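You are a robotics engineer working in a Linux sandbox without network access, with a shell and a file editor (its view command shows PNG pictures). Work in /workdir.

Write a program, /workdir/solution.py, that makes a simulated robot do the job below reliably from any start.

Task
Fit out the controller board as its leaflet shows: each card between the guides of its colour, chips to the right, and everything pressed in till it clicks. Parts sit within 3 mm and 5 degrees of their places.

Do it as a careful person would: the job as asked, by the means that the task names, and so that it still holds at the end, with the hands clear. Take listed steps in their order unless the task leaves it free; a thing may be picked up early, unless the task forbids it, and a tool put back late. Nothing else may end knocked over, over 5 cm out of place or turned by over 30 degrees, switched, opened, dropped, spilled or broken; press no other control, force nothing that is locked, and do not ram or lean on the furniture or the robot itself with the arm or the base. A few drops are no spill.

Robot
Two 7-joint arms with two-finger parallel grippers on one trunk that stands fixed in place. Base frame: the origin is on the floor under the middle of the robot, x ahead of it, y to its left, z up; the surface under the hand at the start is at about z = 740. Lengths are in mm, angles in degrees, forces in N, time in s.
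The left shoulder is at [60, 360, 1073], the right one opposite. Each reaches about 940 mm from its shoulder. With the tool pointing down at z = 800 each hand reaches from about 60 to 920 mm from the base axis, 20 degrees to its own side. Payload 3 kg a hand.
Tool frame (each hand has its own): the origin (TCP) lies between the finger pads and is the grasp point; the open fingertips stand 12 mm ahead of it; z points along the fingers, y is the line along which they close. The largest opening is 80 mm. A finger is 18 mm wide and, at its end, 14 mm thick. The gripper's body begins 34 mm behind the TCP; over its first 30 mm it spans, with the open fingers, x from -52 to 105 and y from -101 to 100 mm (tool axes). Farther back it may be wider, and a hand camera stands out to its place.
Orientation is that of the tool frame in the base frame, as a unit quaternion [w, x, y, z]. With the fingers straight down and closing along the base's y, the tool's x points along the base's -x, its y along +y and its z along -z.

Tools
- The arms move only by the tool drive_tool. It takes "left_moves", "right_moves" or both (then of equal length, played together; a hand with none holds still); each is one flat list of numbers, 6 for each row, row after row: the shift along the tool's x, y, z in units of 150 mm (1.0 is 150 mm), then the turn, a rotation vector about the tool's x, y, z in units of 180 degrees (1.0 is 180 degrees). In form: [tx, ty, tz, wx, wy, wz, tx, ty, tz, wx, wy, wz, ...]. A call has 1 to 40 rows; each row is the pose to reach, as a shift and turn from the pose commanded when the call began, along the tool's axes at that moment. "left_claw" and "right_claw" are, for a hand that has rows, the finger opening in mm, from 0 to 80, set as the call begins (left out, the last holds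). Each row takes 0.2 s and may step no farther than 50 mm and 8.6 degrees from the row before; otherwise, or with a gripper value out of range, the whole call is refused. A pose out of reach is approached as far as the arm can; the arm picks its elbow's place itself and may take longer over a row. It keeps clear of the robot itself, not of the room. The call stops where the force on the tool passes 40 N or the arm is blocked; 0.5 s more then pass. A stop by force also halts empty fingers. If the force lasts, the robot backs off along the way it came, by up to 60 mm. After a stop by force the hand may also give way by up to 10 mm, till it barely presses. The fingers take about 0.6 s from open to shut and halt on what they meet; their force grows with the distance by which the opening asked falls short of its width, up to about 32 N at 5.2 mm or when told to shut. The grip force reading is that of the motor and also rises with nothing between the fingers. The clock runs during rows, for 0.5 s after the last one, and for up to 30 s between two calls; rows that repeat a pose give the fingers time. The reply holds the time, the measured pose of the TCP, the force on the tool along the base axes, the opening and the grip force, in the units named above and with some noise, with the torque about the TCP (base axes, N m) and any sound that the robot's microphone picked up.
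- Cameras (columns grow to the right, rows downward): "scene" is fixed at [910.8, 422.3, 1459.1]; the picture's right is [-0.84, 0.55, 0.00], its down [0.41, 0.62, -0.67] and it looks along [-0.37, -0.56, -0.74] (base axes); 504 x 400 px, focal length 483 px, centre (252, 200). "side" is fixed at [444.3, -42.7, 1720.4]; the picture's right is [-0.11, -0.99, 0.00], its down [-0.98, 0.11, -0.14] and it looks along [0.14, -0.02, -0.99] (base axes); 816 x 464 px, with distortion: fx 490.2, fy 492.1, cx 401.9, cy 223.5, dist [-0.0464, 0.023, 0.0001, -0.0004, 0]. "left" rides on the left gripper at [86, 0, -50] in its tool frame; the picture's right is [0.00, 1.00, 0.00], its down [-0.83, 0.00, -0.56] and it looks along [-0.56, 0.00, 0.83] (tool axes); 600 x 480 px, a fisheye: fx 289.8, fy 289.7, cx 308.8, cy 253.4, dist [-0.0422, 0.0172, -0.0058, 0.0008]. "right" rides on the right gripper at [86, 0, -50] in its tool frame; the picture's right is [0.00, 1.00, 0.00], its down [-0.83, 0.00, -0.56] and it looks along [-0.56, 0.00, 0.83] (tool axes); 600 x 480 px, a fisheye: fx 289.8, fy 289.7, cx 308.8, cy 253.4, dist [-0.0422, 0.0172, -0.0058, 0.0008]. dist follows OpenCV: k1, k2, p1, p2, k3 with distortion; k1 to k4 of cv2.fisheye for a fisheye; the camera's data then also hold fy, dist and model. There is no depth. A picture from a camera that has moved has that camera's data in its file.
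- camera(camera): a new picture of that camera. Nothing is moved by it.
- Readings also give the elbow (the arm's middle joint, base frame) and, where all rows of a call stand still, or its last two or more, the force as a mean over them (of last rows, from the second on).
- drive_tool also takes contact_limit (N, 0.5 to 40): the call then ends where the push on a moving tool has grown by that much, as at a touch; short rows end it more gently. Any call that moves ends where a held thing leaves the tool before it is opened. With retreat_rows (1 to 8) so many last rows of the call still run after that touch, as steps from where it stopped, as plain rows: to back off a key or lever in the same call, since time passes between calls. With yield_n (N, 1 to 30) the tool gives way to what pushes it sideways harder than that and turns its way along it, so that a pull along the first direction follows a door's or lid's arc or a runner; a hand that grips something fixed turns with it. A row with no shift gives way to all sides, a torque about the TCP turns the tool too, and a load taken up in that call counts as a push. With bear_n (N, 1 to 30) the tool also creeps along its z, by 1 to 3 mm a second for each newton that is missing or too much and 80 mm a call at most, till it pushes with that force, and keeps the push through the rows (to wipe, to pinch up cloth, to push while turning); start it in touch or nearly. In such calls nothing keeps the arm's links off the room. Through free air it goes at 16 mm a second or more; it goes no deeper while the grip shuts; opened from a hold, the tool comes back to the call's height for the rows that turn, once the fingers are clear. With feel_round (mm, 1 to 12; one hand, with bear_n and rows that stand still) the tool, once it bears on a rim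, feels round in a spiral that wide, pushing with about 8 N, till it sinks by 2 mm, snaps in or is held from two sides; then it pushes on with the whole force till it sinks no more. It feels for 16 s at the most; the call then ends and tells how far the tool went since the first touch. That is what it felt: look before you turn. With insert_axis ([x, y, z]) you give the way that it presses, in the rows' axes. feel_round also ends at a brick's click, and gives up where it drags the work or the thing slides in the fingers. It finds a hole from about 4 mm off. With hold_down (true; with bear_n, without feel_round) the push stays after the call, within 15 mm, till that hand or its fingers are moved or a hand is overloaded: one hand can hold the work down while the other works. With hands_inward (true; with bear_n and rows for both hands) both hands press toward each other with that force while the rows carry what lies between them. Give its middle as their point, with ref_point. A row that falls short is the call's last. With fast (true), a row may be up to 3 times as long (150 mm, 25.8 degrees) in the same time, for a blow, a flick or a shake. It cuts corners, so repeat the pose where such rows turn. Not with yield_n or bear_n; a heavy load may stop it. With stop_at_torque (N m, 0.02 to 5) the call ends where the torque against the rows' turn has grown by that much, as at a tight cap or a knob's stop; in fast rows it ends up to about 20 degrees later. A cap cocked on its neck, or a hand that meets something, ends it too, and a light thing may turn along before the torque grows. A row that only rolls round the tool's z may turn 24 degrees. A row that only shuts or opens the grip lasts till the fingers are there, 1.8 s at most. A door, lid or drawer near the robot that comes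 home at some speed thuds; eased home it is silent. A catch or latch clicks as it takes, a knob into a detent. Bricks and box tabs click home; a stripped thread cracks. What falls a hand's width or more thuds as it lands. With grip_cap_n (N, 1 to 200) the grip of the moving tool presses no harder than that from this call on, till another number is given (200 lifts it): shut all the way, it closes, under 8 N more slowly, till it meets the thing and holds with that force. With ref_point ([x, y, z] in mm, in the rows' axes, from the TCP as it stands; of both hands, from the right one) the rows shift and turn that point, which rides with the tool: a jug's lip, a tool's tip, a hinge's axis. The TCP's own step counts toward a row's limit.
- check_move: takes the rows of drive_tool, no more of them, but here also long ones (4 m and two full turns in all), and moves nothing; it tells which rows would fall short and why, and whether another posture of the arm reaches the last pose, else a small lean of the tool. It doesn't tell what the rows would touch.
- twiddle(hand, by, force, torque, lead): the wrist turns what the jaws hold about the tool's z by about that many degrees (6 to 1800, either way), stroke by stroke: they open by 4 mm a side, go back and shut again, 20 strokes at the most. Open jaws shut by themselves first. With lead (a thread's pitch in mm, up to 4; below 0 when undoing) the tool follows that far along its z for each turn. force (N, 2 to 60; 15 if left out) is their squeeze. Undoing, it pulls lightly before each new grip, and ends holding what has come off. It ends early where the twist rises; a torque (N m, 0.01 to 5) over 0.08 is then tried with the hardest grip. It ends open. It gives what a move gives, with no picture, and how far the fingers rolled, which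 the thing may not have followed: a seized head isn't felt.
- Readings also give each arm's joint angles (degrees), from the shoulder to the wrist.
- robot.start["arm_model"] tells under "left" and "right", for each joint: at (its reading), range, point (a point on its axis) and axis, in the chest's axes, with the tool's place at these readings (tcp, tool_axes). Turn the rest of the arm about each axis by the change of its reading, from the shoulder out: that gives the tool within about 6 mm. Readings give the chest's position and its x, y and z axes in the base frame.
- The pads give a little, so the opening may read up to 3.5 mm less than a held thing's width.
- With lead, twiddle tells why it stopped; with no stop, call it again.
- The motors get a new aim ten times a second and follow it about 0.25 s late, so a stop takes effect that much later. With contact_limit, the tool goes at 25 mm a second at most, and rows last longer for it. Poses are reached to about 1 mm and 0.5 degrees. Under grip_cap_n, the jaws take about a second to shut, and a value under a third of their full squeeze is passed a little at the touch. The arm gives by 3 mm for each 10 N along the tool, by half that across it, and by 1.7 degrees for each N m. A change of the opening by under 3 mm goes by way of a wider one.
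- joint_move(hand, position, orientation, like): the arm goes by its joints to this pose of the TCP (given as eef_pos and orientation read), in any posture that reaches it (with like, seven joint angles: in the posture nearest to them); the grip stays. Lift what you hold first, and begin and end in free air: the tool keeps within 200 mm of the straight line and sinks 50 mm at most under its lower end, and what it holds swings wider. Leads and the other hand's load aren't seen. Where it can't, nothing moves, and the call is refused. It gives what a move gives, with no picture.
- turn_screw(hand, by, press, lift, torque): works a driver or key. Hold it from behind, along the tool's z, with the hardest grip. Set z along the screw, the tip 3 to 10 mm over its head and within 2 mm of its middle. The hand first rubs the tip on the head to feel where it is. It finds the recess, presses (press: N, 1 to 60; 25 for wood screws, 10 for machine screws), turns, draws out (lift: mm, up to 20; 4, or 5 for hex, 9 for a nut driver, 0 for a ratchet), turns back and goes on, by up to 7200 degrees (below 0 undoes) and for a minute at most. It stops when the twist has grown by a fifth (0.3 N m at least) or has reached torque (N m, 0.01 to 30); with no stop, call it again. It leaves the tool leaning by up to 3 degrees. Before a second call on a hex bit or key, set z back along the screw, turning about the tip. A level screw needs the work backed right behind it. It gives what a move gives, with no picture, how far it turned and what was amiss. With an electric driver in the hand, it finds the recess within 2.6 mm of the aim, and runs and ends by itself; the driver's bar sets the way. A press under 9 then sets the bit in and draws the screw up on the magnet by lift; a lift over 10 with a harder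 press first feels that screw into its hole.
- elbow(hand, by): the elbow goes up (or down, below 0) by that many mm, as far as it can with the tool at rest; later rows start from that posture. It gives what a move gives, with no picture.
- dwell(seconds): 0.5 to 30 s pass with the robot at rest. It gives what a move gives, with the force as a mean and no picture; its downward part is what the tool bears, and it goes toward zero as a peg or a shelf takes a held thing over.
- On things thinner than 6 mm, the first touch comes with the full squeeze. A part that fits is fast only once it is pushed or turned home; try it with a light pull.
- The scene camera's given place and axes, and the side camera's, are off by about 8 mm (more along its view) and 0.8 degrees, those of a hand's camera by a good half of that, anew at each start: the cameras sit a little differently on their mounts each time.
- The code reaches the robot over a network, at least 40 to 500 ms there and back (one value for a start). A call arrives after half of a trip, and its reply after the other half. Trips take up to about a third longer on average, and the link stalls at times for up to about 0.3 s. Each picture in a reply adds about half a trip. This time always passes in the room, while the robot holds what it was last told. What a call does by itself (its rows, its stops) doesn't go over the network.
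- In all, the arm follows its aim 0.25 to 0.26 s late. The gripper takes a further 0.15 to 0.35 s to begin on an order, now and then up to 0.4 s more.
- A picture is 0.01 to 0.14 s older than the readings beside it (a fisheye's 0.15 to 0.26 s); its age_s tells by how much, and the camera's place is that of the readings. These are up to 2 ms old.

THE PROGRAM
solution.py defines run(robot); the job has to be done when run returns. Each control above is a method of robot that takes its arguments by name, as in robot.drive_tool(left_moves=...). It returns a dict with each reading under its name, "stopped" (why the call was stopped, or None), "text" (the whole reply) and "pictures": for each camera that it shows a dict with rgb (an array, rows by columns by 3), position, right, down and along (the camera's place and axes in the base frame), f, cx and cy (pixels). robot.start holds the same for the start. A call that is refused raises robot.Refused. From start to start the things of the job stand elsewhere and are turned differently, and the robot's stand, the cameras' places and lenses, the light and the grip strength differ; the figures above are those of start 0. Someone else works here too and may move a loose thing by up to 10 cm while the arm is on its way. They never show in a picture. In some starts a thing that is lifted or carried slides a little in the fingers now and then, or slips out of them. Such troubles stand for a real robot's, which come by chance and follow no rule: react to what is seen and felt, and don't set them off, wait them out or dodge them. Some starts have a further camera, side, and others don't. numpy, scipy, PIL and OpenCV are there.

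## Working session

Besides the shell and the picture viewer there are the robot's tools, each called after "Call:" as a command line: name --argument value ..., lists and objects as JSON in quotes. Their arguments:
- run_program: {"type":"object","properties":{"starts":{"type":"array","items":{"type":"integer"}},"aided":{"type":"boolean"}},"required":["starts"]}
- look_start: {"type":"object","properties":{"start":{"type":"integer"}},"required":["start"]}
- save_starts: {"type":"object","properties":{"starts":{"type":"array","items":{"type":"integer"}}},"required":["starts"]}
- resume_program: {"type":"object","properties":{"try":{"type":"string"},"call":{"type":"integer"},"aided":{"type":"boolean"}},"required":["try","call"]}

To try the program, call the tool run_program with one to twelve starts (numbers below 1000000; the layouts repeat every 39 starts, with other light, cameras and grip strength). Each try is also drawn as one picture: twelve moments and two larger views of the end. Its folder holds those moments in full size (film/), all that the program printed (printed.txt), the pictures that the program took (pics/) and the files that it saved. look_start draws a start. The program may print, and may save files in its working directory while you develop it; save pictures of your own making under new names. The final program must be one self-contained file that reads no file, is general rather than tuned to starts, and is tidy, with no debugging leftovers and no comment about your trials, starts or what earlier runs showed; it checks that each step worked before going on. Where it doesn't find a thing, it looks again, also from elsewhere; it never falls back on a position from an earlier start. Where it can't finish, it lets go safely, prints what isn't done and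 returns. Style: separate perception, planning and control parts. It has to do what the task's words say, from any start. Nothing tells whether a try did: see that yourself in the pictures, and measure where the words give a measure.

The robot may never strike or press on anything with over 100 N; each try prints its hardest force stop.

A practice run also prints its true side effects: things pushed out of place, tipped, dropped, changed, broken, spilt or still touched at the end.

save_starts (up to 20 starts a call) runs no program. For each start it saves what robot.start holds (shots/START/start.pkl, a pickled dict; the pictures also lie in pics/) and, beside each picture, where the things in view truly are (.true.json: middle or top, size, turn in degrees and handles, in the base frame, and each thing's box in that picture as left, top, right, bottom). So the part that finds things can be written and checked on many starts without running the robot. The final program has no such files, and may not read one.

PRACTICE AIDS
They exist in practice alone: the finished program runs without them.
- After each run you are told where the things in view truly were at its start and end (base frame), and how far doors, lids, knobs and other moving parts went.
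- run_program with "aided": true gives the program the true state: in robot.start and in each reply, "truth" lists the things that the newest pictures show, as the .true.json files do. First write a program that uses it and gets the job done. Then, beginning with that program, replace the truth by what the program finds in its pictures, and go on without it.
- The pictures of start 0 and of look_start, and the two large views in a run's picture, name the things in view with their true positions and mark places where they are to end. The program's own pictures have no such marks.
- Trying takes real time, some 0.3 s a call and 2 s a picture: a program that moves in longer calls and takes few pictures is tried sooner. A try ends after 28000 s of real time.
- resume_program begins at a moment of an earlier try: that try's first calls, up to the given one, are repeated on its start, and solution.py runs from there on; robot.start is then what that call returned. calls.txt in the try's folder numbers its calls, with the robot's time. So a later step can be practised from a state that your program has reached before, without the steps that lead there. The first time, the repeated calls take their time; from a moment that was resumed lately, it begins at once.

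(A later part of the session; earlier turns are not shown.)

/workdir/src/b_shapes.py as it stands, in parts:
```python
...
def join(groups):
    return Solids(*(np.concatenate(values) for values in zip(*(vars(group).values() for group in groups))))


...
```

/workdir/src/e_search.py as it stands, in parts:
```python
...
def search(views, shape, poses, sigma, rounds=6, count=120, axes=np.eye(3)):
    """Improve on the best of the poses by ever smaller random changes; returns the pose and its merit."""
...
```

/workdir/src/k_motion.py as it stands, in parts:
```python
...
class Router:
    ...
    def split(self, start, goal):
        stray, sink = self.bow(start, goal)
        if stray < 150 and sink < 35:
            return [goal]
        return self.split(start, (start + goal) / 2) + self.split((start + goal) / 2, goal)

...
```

```bash
cd /workdir && grep -A14 "PICK #149" runs/015_start0/log.txt | tail -7 | cut -c1-150; grep -A3 "#169" runs/015_start0/log.txt | tail -0; sed -n '/#169/,/PICK/p' runs/015_start0/log.txt | cut -c1-150; sed -n '/PLACE #312/,/PICK/p' runs/015_start0/log.txt | cut -c1-150|grep -v "v6"; sed -n '243,251p' runs/015_start437/calls.txt | cut -c1-330; sed -n '230,236p' runs/015_start456/calls.txt | cut -c1-330; python - <<'E'
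import re,glob,numpy as np,collections
D=collections.defaultdict(list)
for f in sorted(glob.glob('runs/015*/log.txt')):
    for l in open(f):
        if l.startswith('PICK'): kind=' '.join(l.split('[')[0].split()[2:])
        m=re.search(r'PLACE #\d+ (\w+) tool(\S+) tilt(\d+)',l)
        if m: way,tool,tl=m.group(1),np.array(eval(m.group(2))),m.group(3)
        m=re.search(r's [lr] (\S+) (\[\S+\]).*snap',l)
        if m and way=='home': D[kind].append(m.group(1)[0]+tl+':'+','.join('%.1f'%x for x in eval(m.group(2))-tool))
for k,v in D.items(): print(k,' '.join(v))
E
```

```text
    v36 inhand [0.,0.,0.] g0.74
    v37 TRUE [-0.7,-0.2,3.1] tilt 0 vs 0
    v37 inhand [0.,0.,0.] g0.63
    #168 254s r grope3 [763.3,-57.4,807.3] F[-0.5,1.1,-1.6] w26.8 the force on the tool changed by as much as was as
    #169 262s r feel22/3 [762.2,-60.9,802.8] F[0.1,1.5,-1.6] w26.8 first touch: [-1.0, -3.4, -4.1] it sank and bears again, or is held from two sides
    #170 263s r grope12 [762.1,-60.9,802.8] F[-0.7,0.5,-0.4] w26.8 the force on the tool changed by as much as was as
    #171 264s r drive [762.1,-60.9,802.9] F[0.3,-0.2,0.2] w42.2 
    #169 262s r feel22/3 [762.2,-60.9,802.8] F[0.1,1.5,-1.6] w26.8 first touch: [-1.0, -3.4, -4.1] it sank and bears again, or is held from two sides
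    #170 263s r grope12 [762.1,-60.9,802.8] F[-0.7,0.5,-0.4] w26.8 the force on the tool changed by as much as was as
    #171 264s r drive [762.1,-60.9,802.9] F[0.3,-0.2,0.2] w42.2 
PRESS #173 relay right [763.1,-57.,811.] tilt0
    #174 268s r drive [761.7,-61.,863.8] F[-0.1,-0.2,0.2] w0.1 
    v38 track relay [0.1,-0.4,-0.] [-0.,0.,0.1] g0.77
    #179 278s r grope4 [763.,-57.,814.7] F[0.2,-0.7,-0.4] w0.1 the force on the tool changed by as much as was as
    #180 280s r grope20 [763.9,-55.7,811.2] F[2.2,1.4,2.4] w0.1 heard: snap the force on the tool changed by as much as was as
PICK #181 relay [456.3,-82.4,767.5] right w28 open42 tilt5 cost4.8
  PLACE #312 slot tool[574.9,-157.3,772.9] tilt40 rel43
    #321 490s r grope3 [575.,-157.2,786.3] F[0.5,-0.2,0.2] w27.7 the force on the tool changed by as much as was as
    #322 494s r feel8/3 [575.7,-158.7,776.4] F[0.4,-0.7,1.5] w27.7 first touch: [-0.1, -1.4, -9.8] it sank and bears again, or is held from two sides
    #323 496s r grope12 [575.6,-158.8,785.4] F[0.3,0.,-0.4] w27.7 
    #327 499s r grope3 [575.6,-157.6,785.6] F[0.2,0.,1.] w27.7 the force on the tool changed by as much as was as
    #328 517s r feel8/4 [576.3,-158.2,775.9] F[-3.1,-0.5,7.7] w27.7 first touch: [0.5, -0.5, -0.6] 
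    #329 518s r grope12 [576.3,-158.5,783.6] F[0.5,-0.2,0.1] w27.7 
    #333 521s r grope3 [575.4,-157.2,784.7] F[0.2,0.1,-0.5] w27.7 the force on the tool changed by as much as was as
    #334 539s r feel8/6 [569.6,-155.6,775.4] F[0.3,-6.,9.3] w27.8 first touch: [-6.1, 1.8, -0.4] 
    #335 541s r drive [569.6,-155.6,775.4] F[-0.3,-0.4,-0.3] w43.0 
PICK #338 fuse [575.5,-146.6,765.] left w9 open23 tilt35 cost9.1
243 375.5 s dwell
244 375.6 s camera
245 376.8 s joint_move
246 377.8 s joint_move
247 382.2 s joint_move
248 383.3 s dwell
249 383.4 s camera
250 384.7 s joint_move
251 385.8 s dwell
230 412.4 s joint_move
231 413.4 s joint_move
232 414.6 s joint_move
233 419.5 s joint_move
234 420.8 s dwell
235 421.0 s camera
236 422.4 s joint_move
white card g0:-0.2,-1.2,0.2 g0:0.0,0.4,-0.2 f0:0.2,-0.6,0.0 g0:-0.2,-0.4,-0.3 f0:0.0,-1.1,0.0 g10:0.4,-0.1,0.5
red card f0:0.0,-1.2,0.0 g0:0.3,0.1,0.3 f0:0.2,-0.7,0.3 g5:-0.1,-0.4,-0.1 g5:0.1,-0.9,0.6 g15:0.0,0.0,0.5
yellow card f0:-0.1,-1.2,0.3 g0:-0.1,0.1,0.2 g0:-0.2,-0.8,0.3 g15:0.2,-0.3,-0.1 g10:-0.3,-1.0,0.2 f20:0.6,0.0,-0.1
green card g0:-0.4,-1.1,0.4 g0:-0.1,0.1,0.0 g0:0.1,-0.7,0.1 f10:0.6,-0.5,0.0 g10:-0.1,-0.9,0.1 f25:0.3,0.0,0.0
blue card f0:0.3,-1.1,-0.1 g0:0.3,0.4,0.1 g0:1.0,-0.8,-0.1 g5:0.3,-0.4,0.1 g5:0.4,-1.1,0.2 g25:0.5,-0.1,0.2
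relay g5:0.8,1.3,14.0 f5:0.3,-0.4,0.1 f10:0.4,1.5,0.3 f5:0.8,0.4,0.1 f5:0.8,-0.4,0.2 f5:1.2,0.2,0.0 f20:0.9,0.3,-0.3 f10:0.9,-0.1,-0.1 f15:0.2,0.3,0.3 f45:0.4,-0.5,0.0
memory cell f5:-1.0,-0.6,0.2 f5:0.6,1.6,-0.1 g5:0.4,0.4,0.1 f5:0.7,0.7,0.2 g5:0.0,0.3,0.5 f5:1.4,0.5,0.0
capacitor f10:-0.8,-2.2,0.4 f5:0.6,-0.2,-0.2 f0:0.9,0.1,0.1 f5:0.9,-1.3,-0.3 f5:-1.1,-1.3,0.8 f30:-0.2,-0.5,-0.2
fuse f35:-0.9,-0.6,-0.1 f50:1.0,0.3,-0.6 f40:0.2,0.4,-0.1 f50:0.2,-0.4,0.0 f40:0.5,-0.2,-0.1 f50:0.1,0.1,-0.1 f50:0.4,-0.1,-0.3 f40:0.4,-0.5,0.1 f45:-0.9,-0.5,0.3 f35:0.2,0.2,0.0
orange plug f5:-0.5,-0.3,-0.2 f10:0.4,0.4,0.0 f5:0.7,-0.5,0.0 f5:0.2,-0.4,0.0 f5:-0.5,0.1,0.0
green plug f15:0.1,-0.2,0.0 f5:0.2,0.9,-0.3 f15:0.4,-0.2,0.0 f15:0.6,0.6,-0.1 f15:0.0,-0.7,0.0
```

```bash
cd /workdir && ls && wc -l src/*.py && cat build.py && cat log.py
```

```text
N13
__pycache__
ba.py
brief.py
build.py
cal007.pkl
cam.py
collect.py
data.py
dev.py
fake.py
h007.npy
kin.py
lib0.py
lib1.py
lib2.py
log.py
mont.py
par.sh
pics
runs
shots
snap.py
solution.py
src
start0
sweep.py
t_ba.py
t_bias.py
t_board.py
t_cal.py
t_coarse.py
t_col.py
t_col2.py
t_dbg.py
t_look.py
t_plan.py
t_scene.py
t_show.py
t_tone.py
t_wob.py
tmp
truth.py
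v
   87 src/a_base.py
  272 src/b_shapes.py
  126 src/c_view.py
   65 src/d_edges.py
  146 src/e_search.py
   82 src/f_calibrate.py
  196 src/g_scene.py
  263 src/k_motion.py
   59 src/kin_part.py
  194 src/l_plan.py
   74 src/p_arm.py
  217 src/q_job.py
  152 src/r_run.py
 1933 total
import glob,sys
def source(skip=()):
    return '\n\n'.join(open(f).read().strip('\n')+'\n' for f in sorted(glob.glob('/workdir/src/[a-z]_*.py')) if not any(s in f for s in skip))
if __name__=='__main__':
    s=source()
    for f in sys.argv[1:]: s+='\n\n'+open(f).read()
    open('/workdir/solution.py','w').write(s)


import pickle, time, traceback
LOG, SNAP = [], []
def _fmt(v): return np.array2string(np.asarray(v, float), precision=1, suppress_small=True, separator=',').replace(' ', '')
def _log(*a): LOG.append(' '.join(map(str, a)))
_run = run
def run(robot):
    clock, job = [0], [None]
    def wrap(cls, name, after=None, before=None):
        old = getattr(cls, name)
        def new(self, *a, **k):
            b = before(self, *a, **k) if before else None
            r = old(self, *a, **k)
            if after: after(self, r, b, *a, **k)
            return r
        setattr(cls, name, new)
    calls = [0]
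    def on_call(h, r, b, control, **k):
        clock[0] = r['t']; calls[0] += 1
        heard = re.findall(r'heard:[^\n]*', r['text']); went = re.findall(r'first touch: [^\n]*', r['text'])
        if control == 'drive_tool' or r['stopped'] or heard:
            kind = 'feel%g/%g' % (k['bear_n'], k['feel_round']) if 'bear_n' in k else 'grope%g' % k['contact_limit'] if 'contact_limit' in k else control[:5]
            _log(f"    #{calls[0]} {r['t']:.0f}s {h.name[0]} {kind} {_fmt(h.pose[:3,3])} F{_fmt(r[h.name+'_wrist_force'])} w{h.opening}", *went, *heard, (r['stopped'] or '').split(': ', 1)[-1][:50])
    wrap(Hand, 'call', on_call)
    def on_view(e, v, b, hand):
        calls[0] += 1; job[0] = e; sc = e.scene; v.number = len(SNAP)
        SNAP.append(dict(hand=hand.name, tool=hand.pose, opening=hand.opening, errors=sc.errors, board=sc.board.pose, leaflet=sc.leaflet.pose, call=calls[0],
                         things=[dict(vars(t)) for t in sc.loose()], grip=hand.grip, kind=hand.part and hand.part.kind, pic=dict(hand.last), truth=last[0]))
        if hand.part and last[0]:
            P = hand.pose @ inverse(hand.grip); c = carry(P, (hand.part.shape.corners.min(0) + hand.part.shape.corners.max(0)) / 2)
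            t = min(last[0], key=lambda t: np.linalg.norm(t['centre'] - c))
            _log(f"    v{v.number} TRUE {_fmt((t['centre'] - c) @ hand.pose[:3, :3])} tilt {t['tilt']} vs {np.degrees(np.arccos(min(1, P[2, 2]))):.0f}")
    last, camera = [None], robot.camera
    def my_camera(**k):
        r = camera(**k); last[0] = r.get('truth'); return r
    robot.camera = my_camera
    def on_pic(h, p, b): h.last = dict(p, rgb=cv2.imencode('.jpg', p['rgb'], [cv2.IMWRITE_JPEG_QUALITY, 97, cv2.IMWRITE_JPEG_SAMPLING_FACTOR, cv2.IMWRITE_JPEG_SAMPLING_FACTOR_444])[1])
    wrap(Hand, 'picture', on_pic); wrap(Explorer, 'view', on_view)
    tilt = lambda P: round(np.degrees(np.arccos(min(1, -P[2, 2]))))
    wrap(Handler, 'pick', before=lambda s, part, t: _log(f'PICK #{calls[0]} {part.kind} {_fmt(part.place)} {t.hand} w{width_at(part.shape, t.grip):.0f} open{t.opening:.0f} tilt{tilt(part.pose @ t.grip)} cost{t.cost:.1f}'))
    wrap(Handler, 'place', before=lambda s, h, t: _log(f'  PLACE #{calls[0]} {t.stop.way} tool{_fmt((t.target @ h.grip)[:3, 3])} tilt{tilt(t.target @ h.grip)} rel{t.release:.0f}'))
    wrap(Handler, 'press', before=lambda s, p, n, t: _log(f'PRESS #{calls[0]} {p.kind} {n} {_fmt(t[:3, 3])} tilt{tilt(t)}'))
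    wrap(Handler, 'put_aside', before=lambda s, *a: _log('ASIDE'))
    wrap(Scene, 'track', lambda s, r, b, v, t: _log(f'    v{v.number} track {t.kind} {_fmt(carry(r[0], t.shape.body) - t.place)} {_fmt(difference(t.pose, r[0])[3:])} g{r[1]:.2f}'))
    wrap(Scene, 'grip_on', lambda s, r, b, v, sh, tool, g: _log(f'    v{v.number} inhand', r is not None and _fmt(difference(g, r)[[0, 2, 4]]), '' if r is None else 'g%.2f' % agreement([v], sh, tool @ inverse(r), s.solids())[0]))
    wrap(Scene, 'review', lambda s, r, b, v, t=None: r or _log(f'    v{v.number} LOST', [x.kind for x in s.lost()]))
    wrap(Scene, 'seek', lambda s, r, b, V, nearby=False: _log(f'SEEK v{V[0].number}-{V[-1].number}', [(t.kind, None if t.pose is None else _fmt(t.place) + ' up%.2f' % t.pose[2, 2]) for t in b] if len(b) < 15 else '', 'lost', [x.kind for x in s.lost()]), lambda s, *a, **k: s.lost())
    wrap(Scene, 'heights', lambda s, r, b, V: _log(f'HEIGHTS v{V[0].number}', _fmt(list(r.values()))))
    wrap(Job, 'shut_in', lambda s, r, b: _log('BOARD', _fmt(s.scene.board.pose[:2, 3]), 'early', r, 'errors', _fmt(s.scene.errors.ravel())))
    wrap(Setback, '__init__', lambda s, r, b, m: _log(f'!! #{calls[0]} {m}'))
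    t0 = time.process_time()
    try: _run(robot)
    except Exception:
        _log(traceback.format_exc()); print(traceback.format_exc()[-600:])
    finally:
        print(f'cpu {time.process_time() - t0:.0f} sim {clock[0]:.0f} calls {calls[0]}')
        open('log.txt', 'w').write('\n'.join(LOG) + '\n')
        pickle.dump((job[0].scene.table_colours if job[0] else None, SNAP), open('snap.pkl', 'wb'))
```

```bash
cd /workdir && cat src/a_base.py src/b_shapes.py src/c_view.py
```

```text
"""Fit out the controller board as its leaflet shows.

Lengths are in mm and angles in degrees; a pose is a 4 x 4 matrix in the base frame.
The file has four parts: the shapes of things, perception, planning and control.
"""
import itertools
import re
from dataclasses import dataclass
from functools import cached_property, lru_cache

import cv2
import numpy as np
from scipy.ndimage import gaussian_filter
from scipy.spatial import ConvexHull
from scipy.spatial.transform import Rotation

EX, EY, EZ = np.eye(3)
HANDS = ("right", "left")


def turn(vector):
    """The rotation matrices of rotation vectors."""
    vector = np.array(vector, float)
    flat = Rotation.from_rotvec(vector.reshape(-1, 3), degrees=True).as_matrix()
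    return flat.reshape(vector.shape + (3,))


def turn_vector(matrix):
    """The rotation vectors of rotation matrices."""
    m = np.asarray(matrix)[..., :3, :3]
    return Rotation.from_matrix(m.reshape(-1, 3, 3)).as_rotvec(degrees=True).reshape(m.shape[:-1])


def frame(position=(0, 0, 0), rotation=np.eye(3)):
    position, rotation = np.asarray(position, float), np.asarray(rotation, float)
    pose = np.zeros(np.broadcast_shapes(position.shape[:-1], rotation.shape[:-2]) + (4, 4))
    pose[..., :3, :3], pose[..., :3, 3], pose[..., 3, 3] = rotation, position, 1
    return pose


def yawed(position, yaw):
    return frame(position, turn(np.multiply.outer(yaw, EZ)))


def shifted(pose, shift):
    return frame(pose[..., :3, 3] + shift, pose[..., :3, :3])


def nudged(pose, change):
    """The pose after a shift and a turn along its own axes."""
    change = np.asarray(change, float)
    return pose @ frame(change[..., :3], turn(change[..., 3:]))


def difference(pose, other):
    """The shift and turn that nudge pose into other."""
    step = inverse(pose) @ other
    return np.concatenate([step[..., :3, 3], turn_vector(step)], -1)


def inverse(pose):
    back = np.swapaxes(pose[..., :3, :3], -1, -2)
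    return frame(-(back @ pose[..., :3, 3:])[..., 0], back)


def carry(pose, points):
    """Points given in the pose's frame, expressed in the frame outside it."""
    if np.ndim(points) == 1:
        return pose[..., :3, :3] @ np.asarray(points, float) + pose[..., :3, 3]
    return points @ np.swapaxes(pose[..., :3, :3], -1, -2) + pose[..., None, :3, 3]


def unit(vector):
    return vector / (np.linalg.norm(vector, axis=-1, keepdims=True) + 1e-12)


def grid(*axes):
    return np.stack(np.meshgrid(*axes, indexing="ij"), -1).reshape(-1, len(axes)).astype(float)


def spread(low, high, step):
    return np.linspace(low, high, int(np.ceil(abs(high - low) / step)) + 1)


def read_pose(reply, hand):
    w, x, y, z = reply[f"{hand}_orientation"]
    return frame(reply[f"{hand}_eef_pos"], Rotation.from_quat([x, y, z, w]).as_matrix())
# ======================================================================================
# Shapes: the things of the job and the hand, built of boxes and upright cylinders
# ======================================================================================

TABLE = 740.0

# Each material's red, green and blue as multiples of the table's, and how much darker and brighter it may look.
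COLOURS = {
    "table": (1.04, 1.04, 1.04, 0.30, 0.15), "circuit": (0.44, 0.60, 0.52, 0.50, 0.20),
    "black": (0.42, 0.38, 0.42, 0.90, 0.25), "white": (1.52, 1.34, 1.42, 0.40, 0.25),
    "yellow": (1.69, 1.19, 0.39, 0.45, 0.20), "orange": (1.50, 0.69, 0.33, 0.45, 0.20),
    "red": (1.25, 0.37, 0.38, 0.45, 0.20), "green": (0.49, 0.84, 0.58, 0.45, 0.20),
    "blue": (0.37, 0.56, 1.08, 0.35, 0.20), "purple": (0.59, 0.33, 0.75, 0.40, 0.25),
    "navy": (0.25, 0.29, 0.48, 0.35, 0.20), "brass": (0.72, 0.56, 0.36, 0.40, 0.35),
}
MATERIALS = (*COLOURS, "unknown")
GROUND, CIRCUIT, UNKNOWN = map(MATERIALS.index, ("table", "circuit", "unknown"))
# A material, another that it is easily taken for, and how much that one counts for it.
LOOKALIKES = (("circuit", "green", 0.7), ("green", "circuit", 0.3), ("blue", "navy", 0.7), ("navy", "blue", 0.5),
              ("white", "black", 0.3), ("yellow", "brass", 0.5), ("brass", "yellow", 0.7))


@dataclass
class Solids:
    pose: np.ndarray
    half: np.ndarray
    round: np.ndarray
    material: np.ndarray

    def at(self, pose):
        return Solids(pose @ self.pose, self.half, self.round, self.material)

    def cast(self, origin, rays):
        """For rays from one point: how far the first solid is, and its material (-1 for none)."""
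        offset = self.pose[:, :3, 3] - origin
        clear = (offset ** 2).sum(1) - (self.half ** 2).sum(1)
        ray, solid = np.nonzero(rays @ offset.T > np.where(clear > 0, np.sqrt(np.abs(clear)), -np.inf))
        start = -np.einsum("si,sij->sj", offset, self.pose[:, :3, :3])
        way = np.einsum("ni,nij->nj", rays[ray], self.pose[solid, :3, :3])
        reach = pierce(start[solid], way, self.half[solid], self.round[solid])
        hits = np.flatnonzero(np.isfinite(reach))
        hits = hits[np.argsort(-reach[hits])]
        distance, material = np.full(len(rays), np.inf), np.full(len(rays), -1)
        distance[ray[hits]], material[ray[hits]] = reach[hits], self.material[solid[hits]]
        return distance, material

    def contains(self, point):
        return (np.abs(carry(inverse(self.pose), point)) < self.half).all(1).any()

    def lattice(self, step, inset=0.0, skin=False):
        """Points that fill the solids or cover their skin, and each point's material."""
        points, materials = [], []
        for pose, half, is_round, material in zip(self.pose, self.half, self.round, self.material):
            half = np.maximum(half - inset, 0)
            local = grid(*(spread(-h, h, step) for h in half))
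            if skin:
                local = local[(np.abs(local) >= half - 1e-6).any(1)]
            if is_round:
                local[:, :2] = unit(local[:, :2]) * np.abs(local[:, :2]).max(1, keepdims=True)
            points.append(carry(pose, local))
            materials.append(np.full(len(local), material))
        return np.vstack(points), np.concatenate(materials)

    def surface(self, count):
        """About so many points spread evenly over the faces: place, normal times area, and material."""
        areas = 4 * self.half.prod(1, keepdims=True) / self.half * np.where(self.round, np.pi / 4, 1)[:, None]
        ends = np.cumsum(np.repeat(areas, 2))
        face = np.searchsorted(ends, (np.arange(count) + 0.5) / count * ends[-1])
        solid, normals = face // 6, np.eye(3)[face // 2 % 3] * (face % 2 * 2 - 1)[:, None]
        local = np.where(normals, normals, np.outer(np.arange(count), [0.8192, 0.6710, 0.5497]) % 1 * 2 - 1)
        rounded = self.round[solid]
        local[rounded, :2] = unit(local[rounded, :2]) * np.abs(local[rounded, :2]).max(1, keepdims=True)
        normals = np.where((rounded & (normals[:, 2] == 0))[:, None], local * [1, 1, 0], normals)
        points, normals = ((self.pose[solid, :3, :3] @ v[..., None])[..., 0] for v in (local * self.half[solid], normals))
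        return points + self.pose[solid, :3, 3], normals * ends[-1] / count, self.material[solid]

    def outline(self, step):
        """Points on the edges: place, direction, the normals of both faces, material and smoothness."""
        rows = []
        for pose, half, is_round, material in zip(self.pose, self.half, self.round, self.material):
            local = []
            if is_round:
                for angle in range(0, 360, 15):
                    out, before, after = turn(np.outer([angle, angle - 7.5, angle + 7.5], EZ)) @ EX
                    local += [(out * half + up * half, np.cross(EZ, out), out, up, 0) for up in (EZ, -EZ)]
                    local += [(out * half + z * EZ, EZ, before, after, 1) for z in stations(half[2], step)]
            else:
                for i, a, b in itertools.product(range(3), (-1, 1), (-1, 1)):
                    along, first, second = np.roll(np.eye(3), -i, 0) * [[1], [a], [b]]
                    local += [((first + second) * half + s * along, along, first, second, 0)
                              for s in stations(half[i], step)]
            rows += [[*carry(pose, point), *(np.array(ways) @ pose[:3, :3].T).ravel(), material, smooth]
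                     for point, *ways, smooth in local]
        return np.array(rows)


def stations(half, step):
    """Places along an edge, short of its corners."""
    if half < 2:
        return []
    count = int(np.ceil((2 * half - 2) / step))
    return (np.arange(count) + 0.5) / count * (2 * half - 2) - half + 1


def pierce(start, way, half, is_round):
    """How far rays go before they enter a box or cylinder, all in that solid's own frame."""
    way = np.where(np.abs(way) < 1e-9, 1e-9, way)
    middle, span = -start / way, half / np.abs(way)
    enter, leave = (middle - span).max(-1), (middle + span).min(-1)
    square = (way[..., :2] ** 2).sum(-1)
    middle = -(start * way)[..., :2].sum(-1) / square
    room = half[..., 0] ** 2 - ((start + middle[..., None] * way)[..., :2] ** 2).sum(-1)
    span = np.sign(room) * np.sqrt(np.abs(room) / square)
    enter = np.where(is_round, np.maximum(enter, middle - span), enter)
    leave = np.where(is_round, np.minimum(leave, middle + span), leave)
    return np.where((enter < leave) & (enter > 0), enter, np.inf)


def box(material, size, heights, at=(0, 0), is_round=False):
    return Solids(frame([[*at, np.mean(heights)]]), np.array([[*size, heights[1] - heights[0]]]) / 2,
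                  np.array([is_round]), np.array([MATERIALS.index(material)]))


def cylinder(material, radius, heights, at=(0, 0)):
    return box(material, (2 * radius, 2 * radius), heights, at, True)


def hole(size, height, at, is_round=False, material="black"):
    """An opening in a face at this height, as the eye sees it."""
    return box(material, size, (height - 0.1, height + 0.1), at, is_round)


def rim(material, size, width, height):
    """A flat frame, so wide, around a rectangle."""
    (x, y), heights = size, (height - 1, height)
    return [box(material, (width, y), heights, (side * (x + width) / 2, 0)) for side in (-1, 1)] + [
        box(material, (x, width), heights, (0, side * (y + width) / 2)) for side in (-1, 1)]


def join(groups):
    return Solids(*(np.concatenate(values) for values in zip(*(vars(group).values() for group in groups))))


UPRIGHT, INVERTED = (0, 0, 0), (180, 0, 0)
ON_FACE, ON_BACK, ON_END = (90, 0, 0), (-90, 0, 0), (0, 90, 0)
WAYS = unit(np.array([way for way in grid(*[range(-2, 3)] * 3) if np.abs(way).max() == 2]))


class Shape:
    """A rigid thing. Its frame lies under its middle, with z upward and x along its longer side.

    The first solid is the one to grip. A turn about z by 360 / turns leaves the shape as it is.
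    """

    def __init__(self, solids, turns=1, rests=(UPRIGHT,), entry=0.0, step=3.0):
        self.solids, self.turns, self.entry = join(solids), turns, entry
        self.body, self.half = self.solids.pose[0, :3, 3], self.solids.half[0]
        self.colour = self.solids.material[0]
        self.edges = self.solids.outline(step)
        self.skin = self.solids.lattice(max(step, 4), skin=True)[0]
        self.corners = self.skin[ConvexHull(self.skin).vertices]
        self.height = round(self.skin[:, 2].max())
        self.rests = frame(rotation=turn(rests))
        self.spins = yawed((0, 0, 0), np.arange(turns) * 360 / turns)

    @cached_property
    def patches(self):
        """Bits of the skin: place, normal times area, material, and from which of the WAYS each is seen."""
        points, normals, materials = self.solids.surface(600)
        seen = np.transpose([self.solids.cast(eye, unit(points - eye))[0] > np.linalg.norm(points - eye, axis=1) - 0.05
                             for eye in WAYS * 2000])
        kept = np.flatnonzero(seen.any(1))
        kept = kept[np.linspace(0, len(kept) - 1, 240).astype(int)]
        return points[kept], normals[kept] * seen.any(1).sum() / 240, materials[kept], (seen[kept] | (normals[kept] @ WAYS.T < 0)).T

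    def clearance(self, poses):
        """How high the lowest point is above the table."""
        return (poses[..., 2, :3] @ self.corners.T).min(-1) + poses[..., 2, 3] - TABLE

    def resting(self, rest, place, yaw):
        """The pose on the table, with the body over the place."""
        pose = yawed((*place, TABLE), yaw) @ rest @ frame(-self.body)
        return shifted(pose, -np.multiply.outer(self.clearance(pose), EZ))


def card_shape(colour):
    chips = [box("black", (30, 3), (28, 58), (0, -2.3))] if colour == "white" else [
        box("black", (32, 9), (28, 60), (-8, -5.3))]
    return Shape([box(colour, (44, 13), (69, 84)), box("circuit", (70, 1.6), (8, 70)),
                  box("brass", (36, 1.6), (0, 8), (-8.5, 0))] + chips, 1, (ON_FACE, ON_BACK), entry=44, step=4)


def plug_shape(colour, length, loop):
    return Shape([box(colour, (length, 14), (11, 28)), box(colour, (length - 3.5, 9.5), (0, 11)),
                  box("black", (loop, 3), (35, 38))]
                 + [box("black", (3, 3), (28, 35), (side * (loop - 3) / 2, 0)) for side in (-1, 1)],
                 2, (UPRIGHT, ON_FACE, ON_END), entry=10)


def can_shape(colour, radius, height, entry):
    return Shape([cylinder(colour, radius, (0, height)), hole((1.7 * radius,) * 2, height, (0, 0), True, "white")],
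                 24, (UPRIGHT, ON_FACE, INVERTED), entry)


CARD_COLOURS = ("white", "red", "yellow", "green", "blue")
SHAPES = {f"{colour} card": card_shape(colour) for colour in CARD_COLOURS}
SHAPES.update({
    "relay": Shape([box("white", (28, 21), (11, 44))]
                   + [box("brass", (6, 1), (0, 11), at) for at in grid((-8.5, 8.5), (-7, 7))],
                   2, (UPRIGHT, ON_FACE, ON_END, INVERTED), entry=10.5),
    "memory cell": can_shape("purple", 8.5, 34, entry=7),
    "capacitor": can_shape("navy", 15, 46, entry=10),
    "fuse": Shape([box("yellow", (29, 9), (10, 30))]
                  + [box("white", (8, 1.2), (0, 10), (x, 0)) for x in (-8.5, 8.5)],
                  2, (ON_FACE, ON_END, INVERTED), entry=10.5),
    "orange plug": plug_shape("orange", 21, 11),
    "green plug": plug_shape("green", 33, 25),
})

CARD_SLOTS = [(18, 145 - 36 * i) for i in range(5)]
RELAY_SOCKETS, FUSE_SOCKETS = [(43, -48), (43, -95)], [(-6, -48), (-6, -95)]
CELL_SOCKET, CAPACITOR_SOCKET, ORANGE_SOCKET, GREEN_SOCKET = (-25, -143), (40, -143), (-55, -98), (-55, -40)

# The leaflet's steps: what goes in, and its pose on the board when it has clicked home.
STEPS = [(f"{colour} card", frame((*at, 15))) for colour, at in zip(CARD_COLOURS, CARD_SLOTS)]
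STEPS += [("relay", frame((*at, 15))) for at in RELAY_SOCKETS]
STEPS += [("memory cell", frame((*CELL_SOCKET, 13))), ("capacitor", frame((*CAPACITOR_SOCKET, 13)))]
STEPS += [("fuse", frame((*at, 15))) for at in FUSE_SOCKETS]
STEPS += [("orange plug", yawed((*ORANGE_SOCKET, 15), 90)), ("green plug", yawed((*GREEN_SOCKET, 15), 90))]


def board_shape():
    solids = [box("circuit", (150, 340), (9, 12)), box("black", (164, 364), (0, 4))]
    for colour, (x, y) in zip(CARD_COLOURS, CARD_SLOTS):
        solids += [box("black", (61, 9), (12, 24), (x, y))]
        solids += [box(colour, (4.5, 11), (12, 66), (x + dx, y)) for dx in (-38, 38)]
        solids += [box("white", (4, 4), (12, 66), at) for at in grid((-33.7, 33.7), (-3.5, 3.5)) + (x, y)]
    for at in RELAY_SOCKETS:
        solids += [box("black", (31, 25.5), (12, 25.4), at)]
    for at in FUSE_SOCKETS:
        solids += [box("black", (32, 13.5), (12, 25.4), at)]
    solids += [cylinder("black", 12, (12, 20), CELL_SOCKET), cylinder("white", 18.5, (12, 23), CAPACITOR_SOCKET),
               hole((30.6, 30.6), 23, CAPACITOR_SOCKET, True, "brass"),
               box("orange", (18, 26.5), (12, 25), ORANGE_SOCKET), hole((11, 19), 25, ORANGE_SOCKET),
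               box("green", (18, 38), (12, 25), GREEN_SOCKET), hole((11, 31), 25, GREEN_SOCKET)]
    return Shape(solids, step=6)


BLOCK_POCKETS, BLOCK_SLOTS = (58.75, 11.75), (-28.6, -62.7)
STAND_SLOTS, SLOT_FLOOR, CARD_LEAN = range(-72, 73, 36), 5, frame(rotation=turn(3 * EX))
LEAFLET_LEAN = frame(rotation=turn(27 * EY))
SHAPES.update({
    "board": board_shape(),
    "board's rim": Shape(rim("circuit", (110, 300), 20, 12) + rim("table", (168, 368), 12, 1), step=6),
    "block": Shape([box("white", (50, 157.4), (0, 15))] + [hole((25, 17), 15, (0, y)) for y in BLOCK_POCKETS]
                   + [hole((26.4, 2.6), 15, (0, y)) for y in BLOCK_SLOTS], step=5),
    "stand": Shape([box("black", (82, 180), (0, 27))], 2, step=6),
    "leaflet": Shape([box("unknown", (2, 420), (0, 297), (1, 0)).at(LEAFLET_LEAN)], step=12),
    "leaflet's foot": Shape([box("white", (1, 420), (0, 24)).at(LEAFLET_LEAN), box("table", (14, 420), (0, 1), (-7, 0))]
                            + [box("table", (50, 50), (0, 1), (30, y)) for y in (-235, 235)], step=6),
})


def hand_solids(opening):
    """The two fingers, and the rest of the hand, in the tool frame."""
    fingers = [box("unknown", (18, thick), heights, (0, side * (opening + thick) / 2)) for side in (-1, 1)
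               for thick, heights in ((14, (-3, 12)), (16, (-7, -3)), (18.5, (-11, -7)), (21.5, (-16, -11)),
                                      (25, (-34, -16)))]
    rest = [box("unknown", (44, 204), (-55, -34)), box("unknown", (64, 206), (-100, -55)),
            box("unknown", (26, 34), (-85, -46), (-40, 0)), box("unknown", (20, 32), (-85, -50), (88, 0)),
            box("unknown", (82, 32), (-95, -62), (71, 0)), cylinder("unknown", 50, (-150, -100))]
    return join(fingers), join(rest)
# ======================================================================================
# Perception
# ======================================================================================

LEVELS, BRIGHTEST = 80, 3.2


def material_chances():
    """For each colour code, the chance that a pixel of that colour shows each material."""
    colour = (grid(*[np.arange(LEVELS)] * 3).astype(np.float32) + 0.5) ** 2 / LEVELS ** 2 * BRIGHTEST
    densities = []
    for *usual, darker, brighter in COLOURS.values():
        level = colour @ unit(np.float32(usual))
        variance = 0.02 ** 2 + ((0.012 + 0.06 * np.std(usual) / np.mean(usual)) * level) ** 2
        hue = ((colour ** 2).sum(1) - level ** 2) / variance
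        shade = np.log((level + 0.05) / (np.linalg.norm(usual) + 0.05))
        shade /= np.where(shade < 0, darker, brighter)
        scale = variance * (darker + brighter) * (level + 0.05)
        densities.append(np.float32((1 + hue / 4) ** -3 * (1 + shade ** 2 / 4) ** -2.5 / scale))
    densities = np.transpose(densities + [np.full(len(colour), 0.3, np.float32)])
    mix = np.eye(len(MATERIALS), dtype=np.float32)
    for material, lookalike, share in LOOKALIKES:
        mix[MATERIALS.index(lookalike), MATERIALS.index(material)] = share
    return densities / densities.sum(1, keepdims=True) @ mix


CHANCES = material_chances()


class Lens:
    """Directions to pixels and back, for a fisheye or a pinhole camera."""

    def __init__(self, picture):
        self.size = np.array(picture["rgb"].shape[1::-1])
        self.focal = np.array([picture["f"], picture.get("fy", picture["f"])])
        self.centre = np.array([picture["cx"], picture["cy"]])
        k = list(picture.get("dist", [0] * 5))
        fisheye = picture.get("model") == "fisheye"
        self.angles = np.linspace(0, 1.04 if fisheye else 0.85, 500)
        plain = self.angles if fisheye else np.tan(self.angles)
        self.radii = plain * np.polyval((k if fisheye else k[:2])[::-1] + [1], plain ** 2)

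    def project(self, points):
        """Pixels of points in the camera's frame; those out of the field of view land far outside."""
        aside = np.hypot(points[..., 0], points[..., 1]) + 1e-9
        radius = np.interp(np.arctan2(aside, points[..., 2]), self.angles, self.radii, right=50)
        return self.centre + self.focal * points[..., :2] * (radius / aside)[..., None]

    def rays(self, pixels):
        plane = (pixels - self.centre) / self.focal
        angle = np.interp(np.linalg.norm(plane, axis=-1, keepdims=True), self.radii, self.angles)
        return np.concatenate([unit(plane) * np.sin(angle), np.cos(angle)], -1)

    def shows(self, pixels, border=2):
        inside = (pixels >= border) & (pixels <= self.size - 1 - border)
        plane = (pixels - self.centre) / self.focal
        return inside[..., 0] & inside[..., 1] & (np.hypot(plane[..., 0], plane[..., 1]) < self.radii[-1])


class View:
    """One picture, the place it was taken from and the hand that stands in it."""

    def __init__(self, picture, camera, tool=None, opening=0.0, table_colour=None):
        self.camera, self.lens = camera, Lens(picture)
        left, _, right = np.linalg.svd(np.transpose([picture["right"], picture["down"], picture["along"]]))
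        self.pose = self.stated = frame(picture["position"], left @ right)
        self.hand = [] if tool is None else [hand_solids(opening - 1)[0].at(tool),
                                             box("unknown", (44, 204), (-55, -32)).at(tool)]
        self.rgb = np.ascontiguousarray(picture["rgb"], np.float32)
        self.table_colour = self.commonest_colour() if table_colour is None else table_colour
        self.rgb /= self.table_colour
        self.codes = self.encode(cv2.GaussianBlur(self.rgb, (0, 0), 0.6))
        self.depth = self.backdrop = None

    @property
    def eye(self):
        return self.pose[:3, 3]

    def project(self, points):
        return self.lens.project((points - self.eye) @ self.pose[:3, :3])

    def rays(self, pixels):
        return self.lens.rays(pixels) @ self.pose[:3, :3].T

    def colours(self, pixels):
        rows = pixels.reshape(len(pixels), -1, 2).astype(np.float32)
        found = cv2.remap(self.rgb, rows, None, cv2.INTER_CUBIC, borderMode=cv2.BORDER_REPLICATE)
        return found.reshape(pixels.shape[:-1] + (3,))

    def commonest_colour(self):
        """The colour of the bare table."""
        pixels = self.project(grid(np.arange(300, 800, 10), np.arange(-450, 400, 10), [TABLE]))
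        logs = np.log(self.colours(pixels[self.lens.shows(pixels)]).clip(0) + 1)
        hues = logs - logs.mean(1, keepdims=True)
        alike = np.linalg.norm(hues[::20, None] - hues, axis=-1) < 0.025
        return np.exp(np.median(logs[alike[alike.sum(1).argmax()]], 0)) - 1

    @staticmethod
    def encode(colours):
        levels = (np.sqrt(np.clip(colours / BRIGHTEST, 0, 0.999)) * LEVELS).astype(np.int32)
        return (levels[..., 0] * LEVELS + levels[..., 1]) * LEVELS + levels[..., 2]

    def cast(self, solids, rays):
        """What lies first along each ray, the table included: its distance and material."""
        ground = (TABLE - self.eye[2]) / np.minimum(rays[:, 2], -1e-6)
        if not solids + self.hand:
            return ground, np.full(len(rays), GROUND)
        distance, material = join(solids + self.hand).cast(self.eye, rays)
        return np.minimum(distance, ground), np.where(distance < ground, material, GROUND)

    def paint(self, solids, anew=False):
        """Add solids to the backdrop: what is known to stand in the picture, at every second pixel."""
        pixels = grid(*(np.arange(0, size, 2) for size in self.lens.size))
        distance, material = self.cast(solids, self.rays(pixels))
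        if not anew:
            material = np.where(distance < self.depth, material, self.backdrop)
            distance = np.minimum(distance, self.depth)
        self.depth, self.backdrop = distance.astype(np.float32), material.astype(np.int8)

    def read(self, points):
        """Each point's colour code, and the backdrop's material there: unknown where the point is hidden."""
        pixels = self.project(points)
        x, y = (np.clip(pixels[..., k] + 0.5, 0, self.lens.size[k] - 1).astype(np.int32) for k in (0, 1))
        cells = x // 2 * ((self.lens.size[1] + 1) // 2) + y // 2
        seen = self.lens.shows(pixels) & (((points - self.eye) ** 2).sum(-1) < (self.depth[cells] + 6) ** 2)
        return self.codes[y, x], np.where(seen, self.backdrop[cells], UNKNOWN)
```

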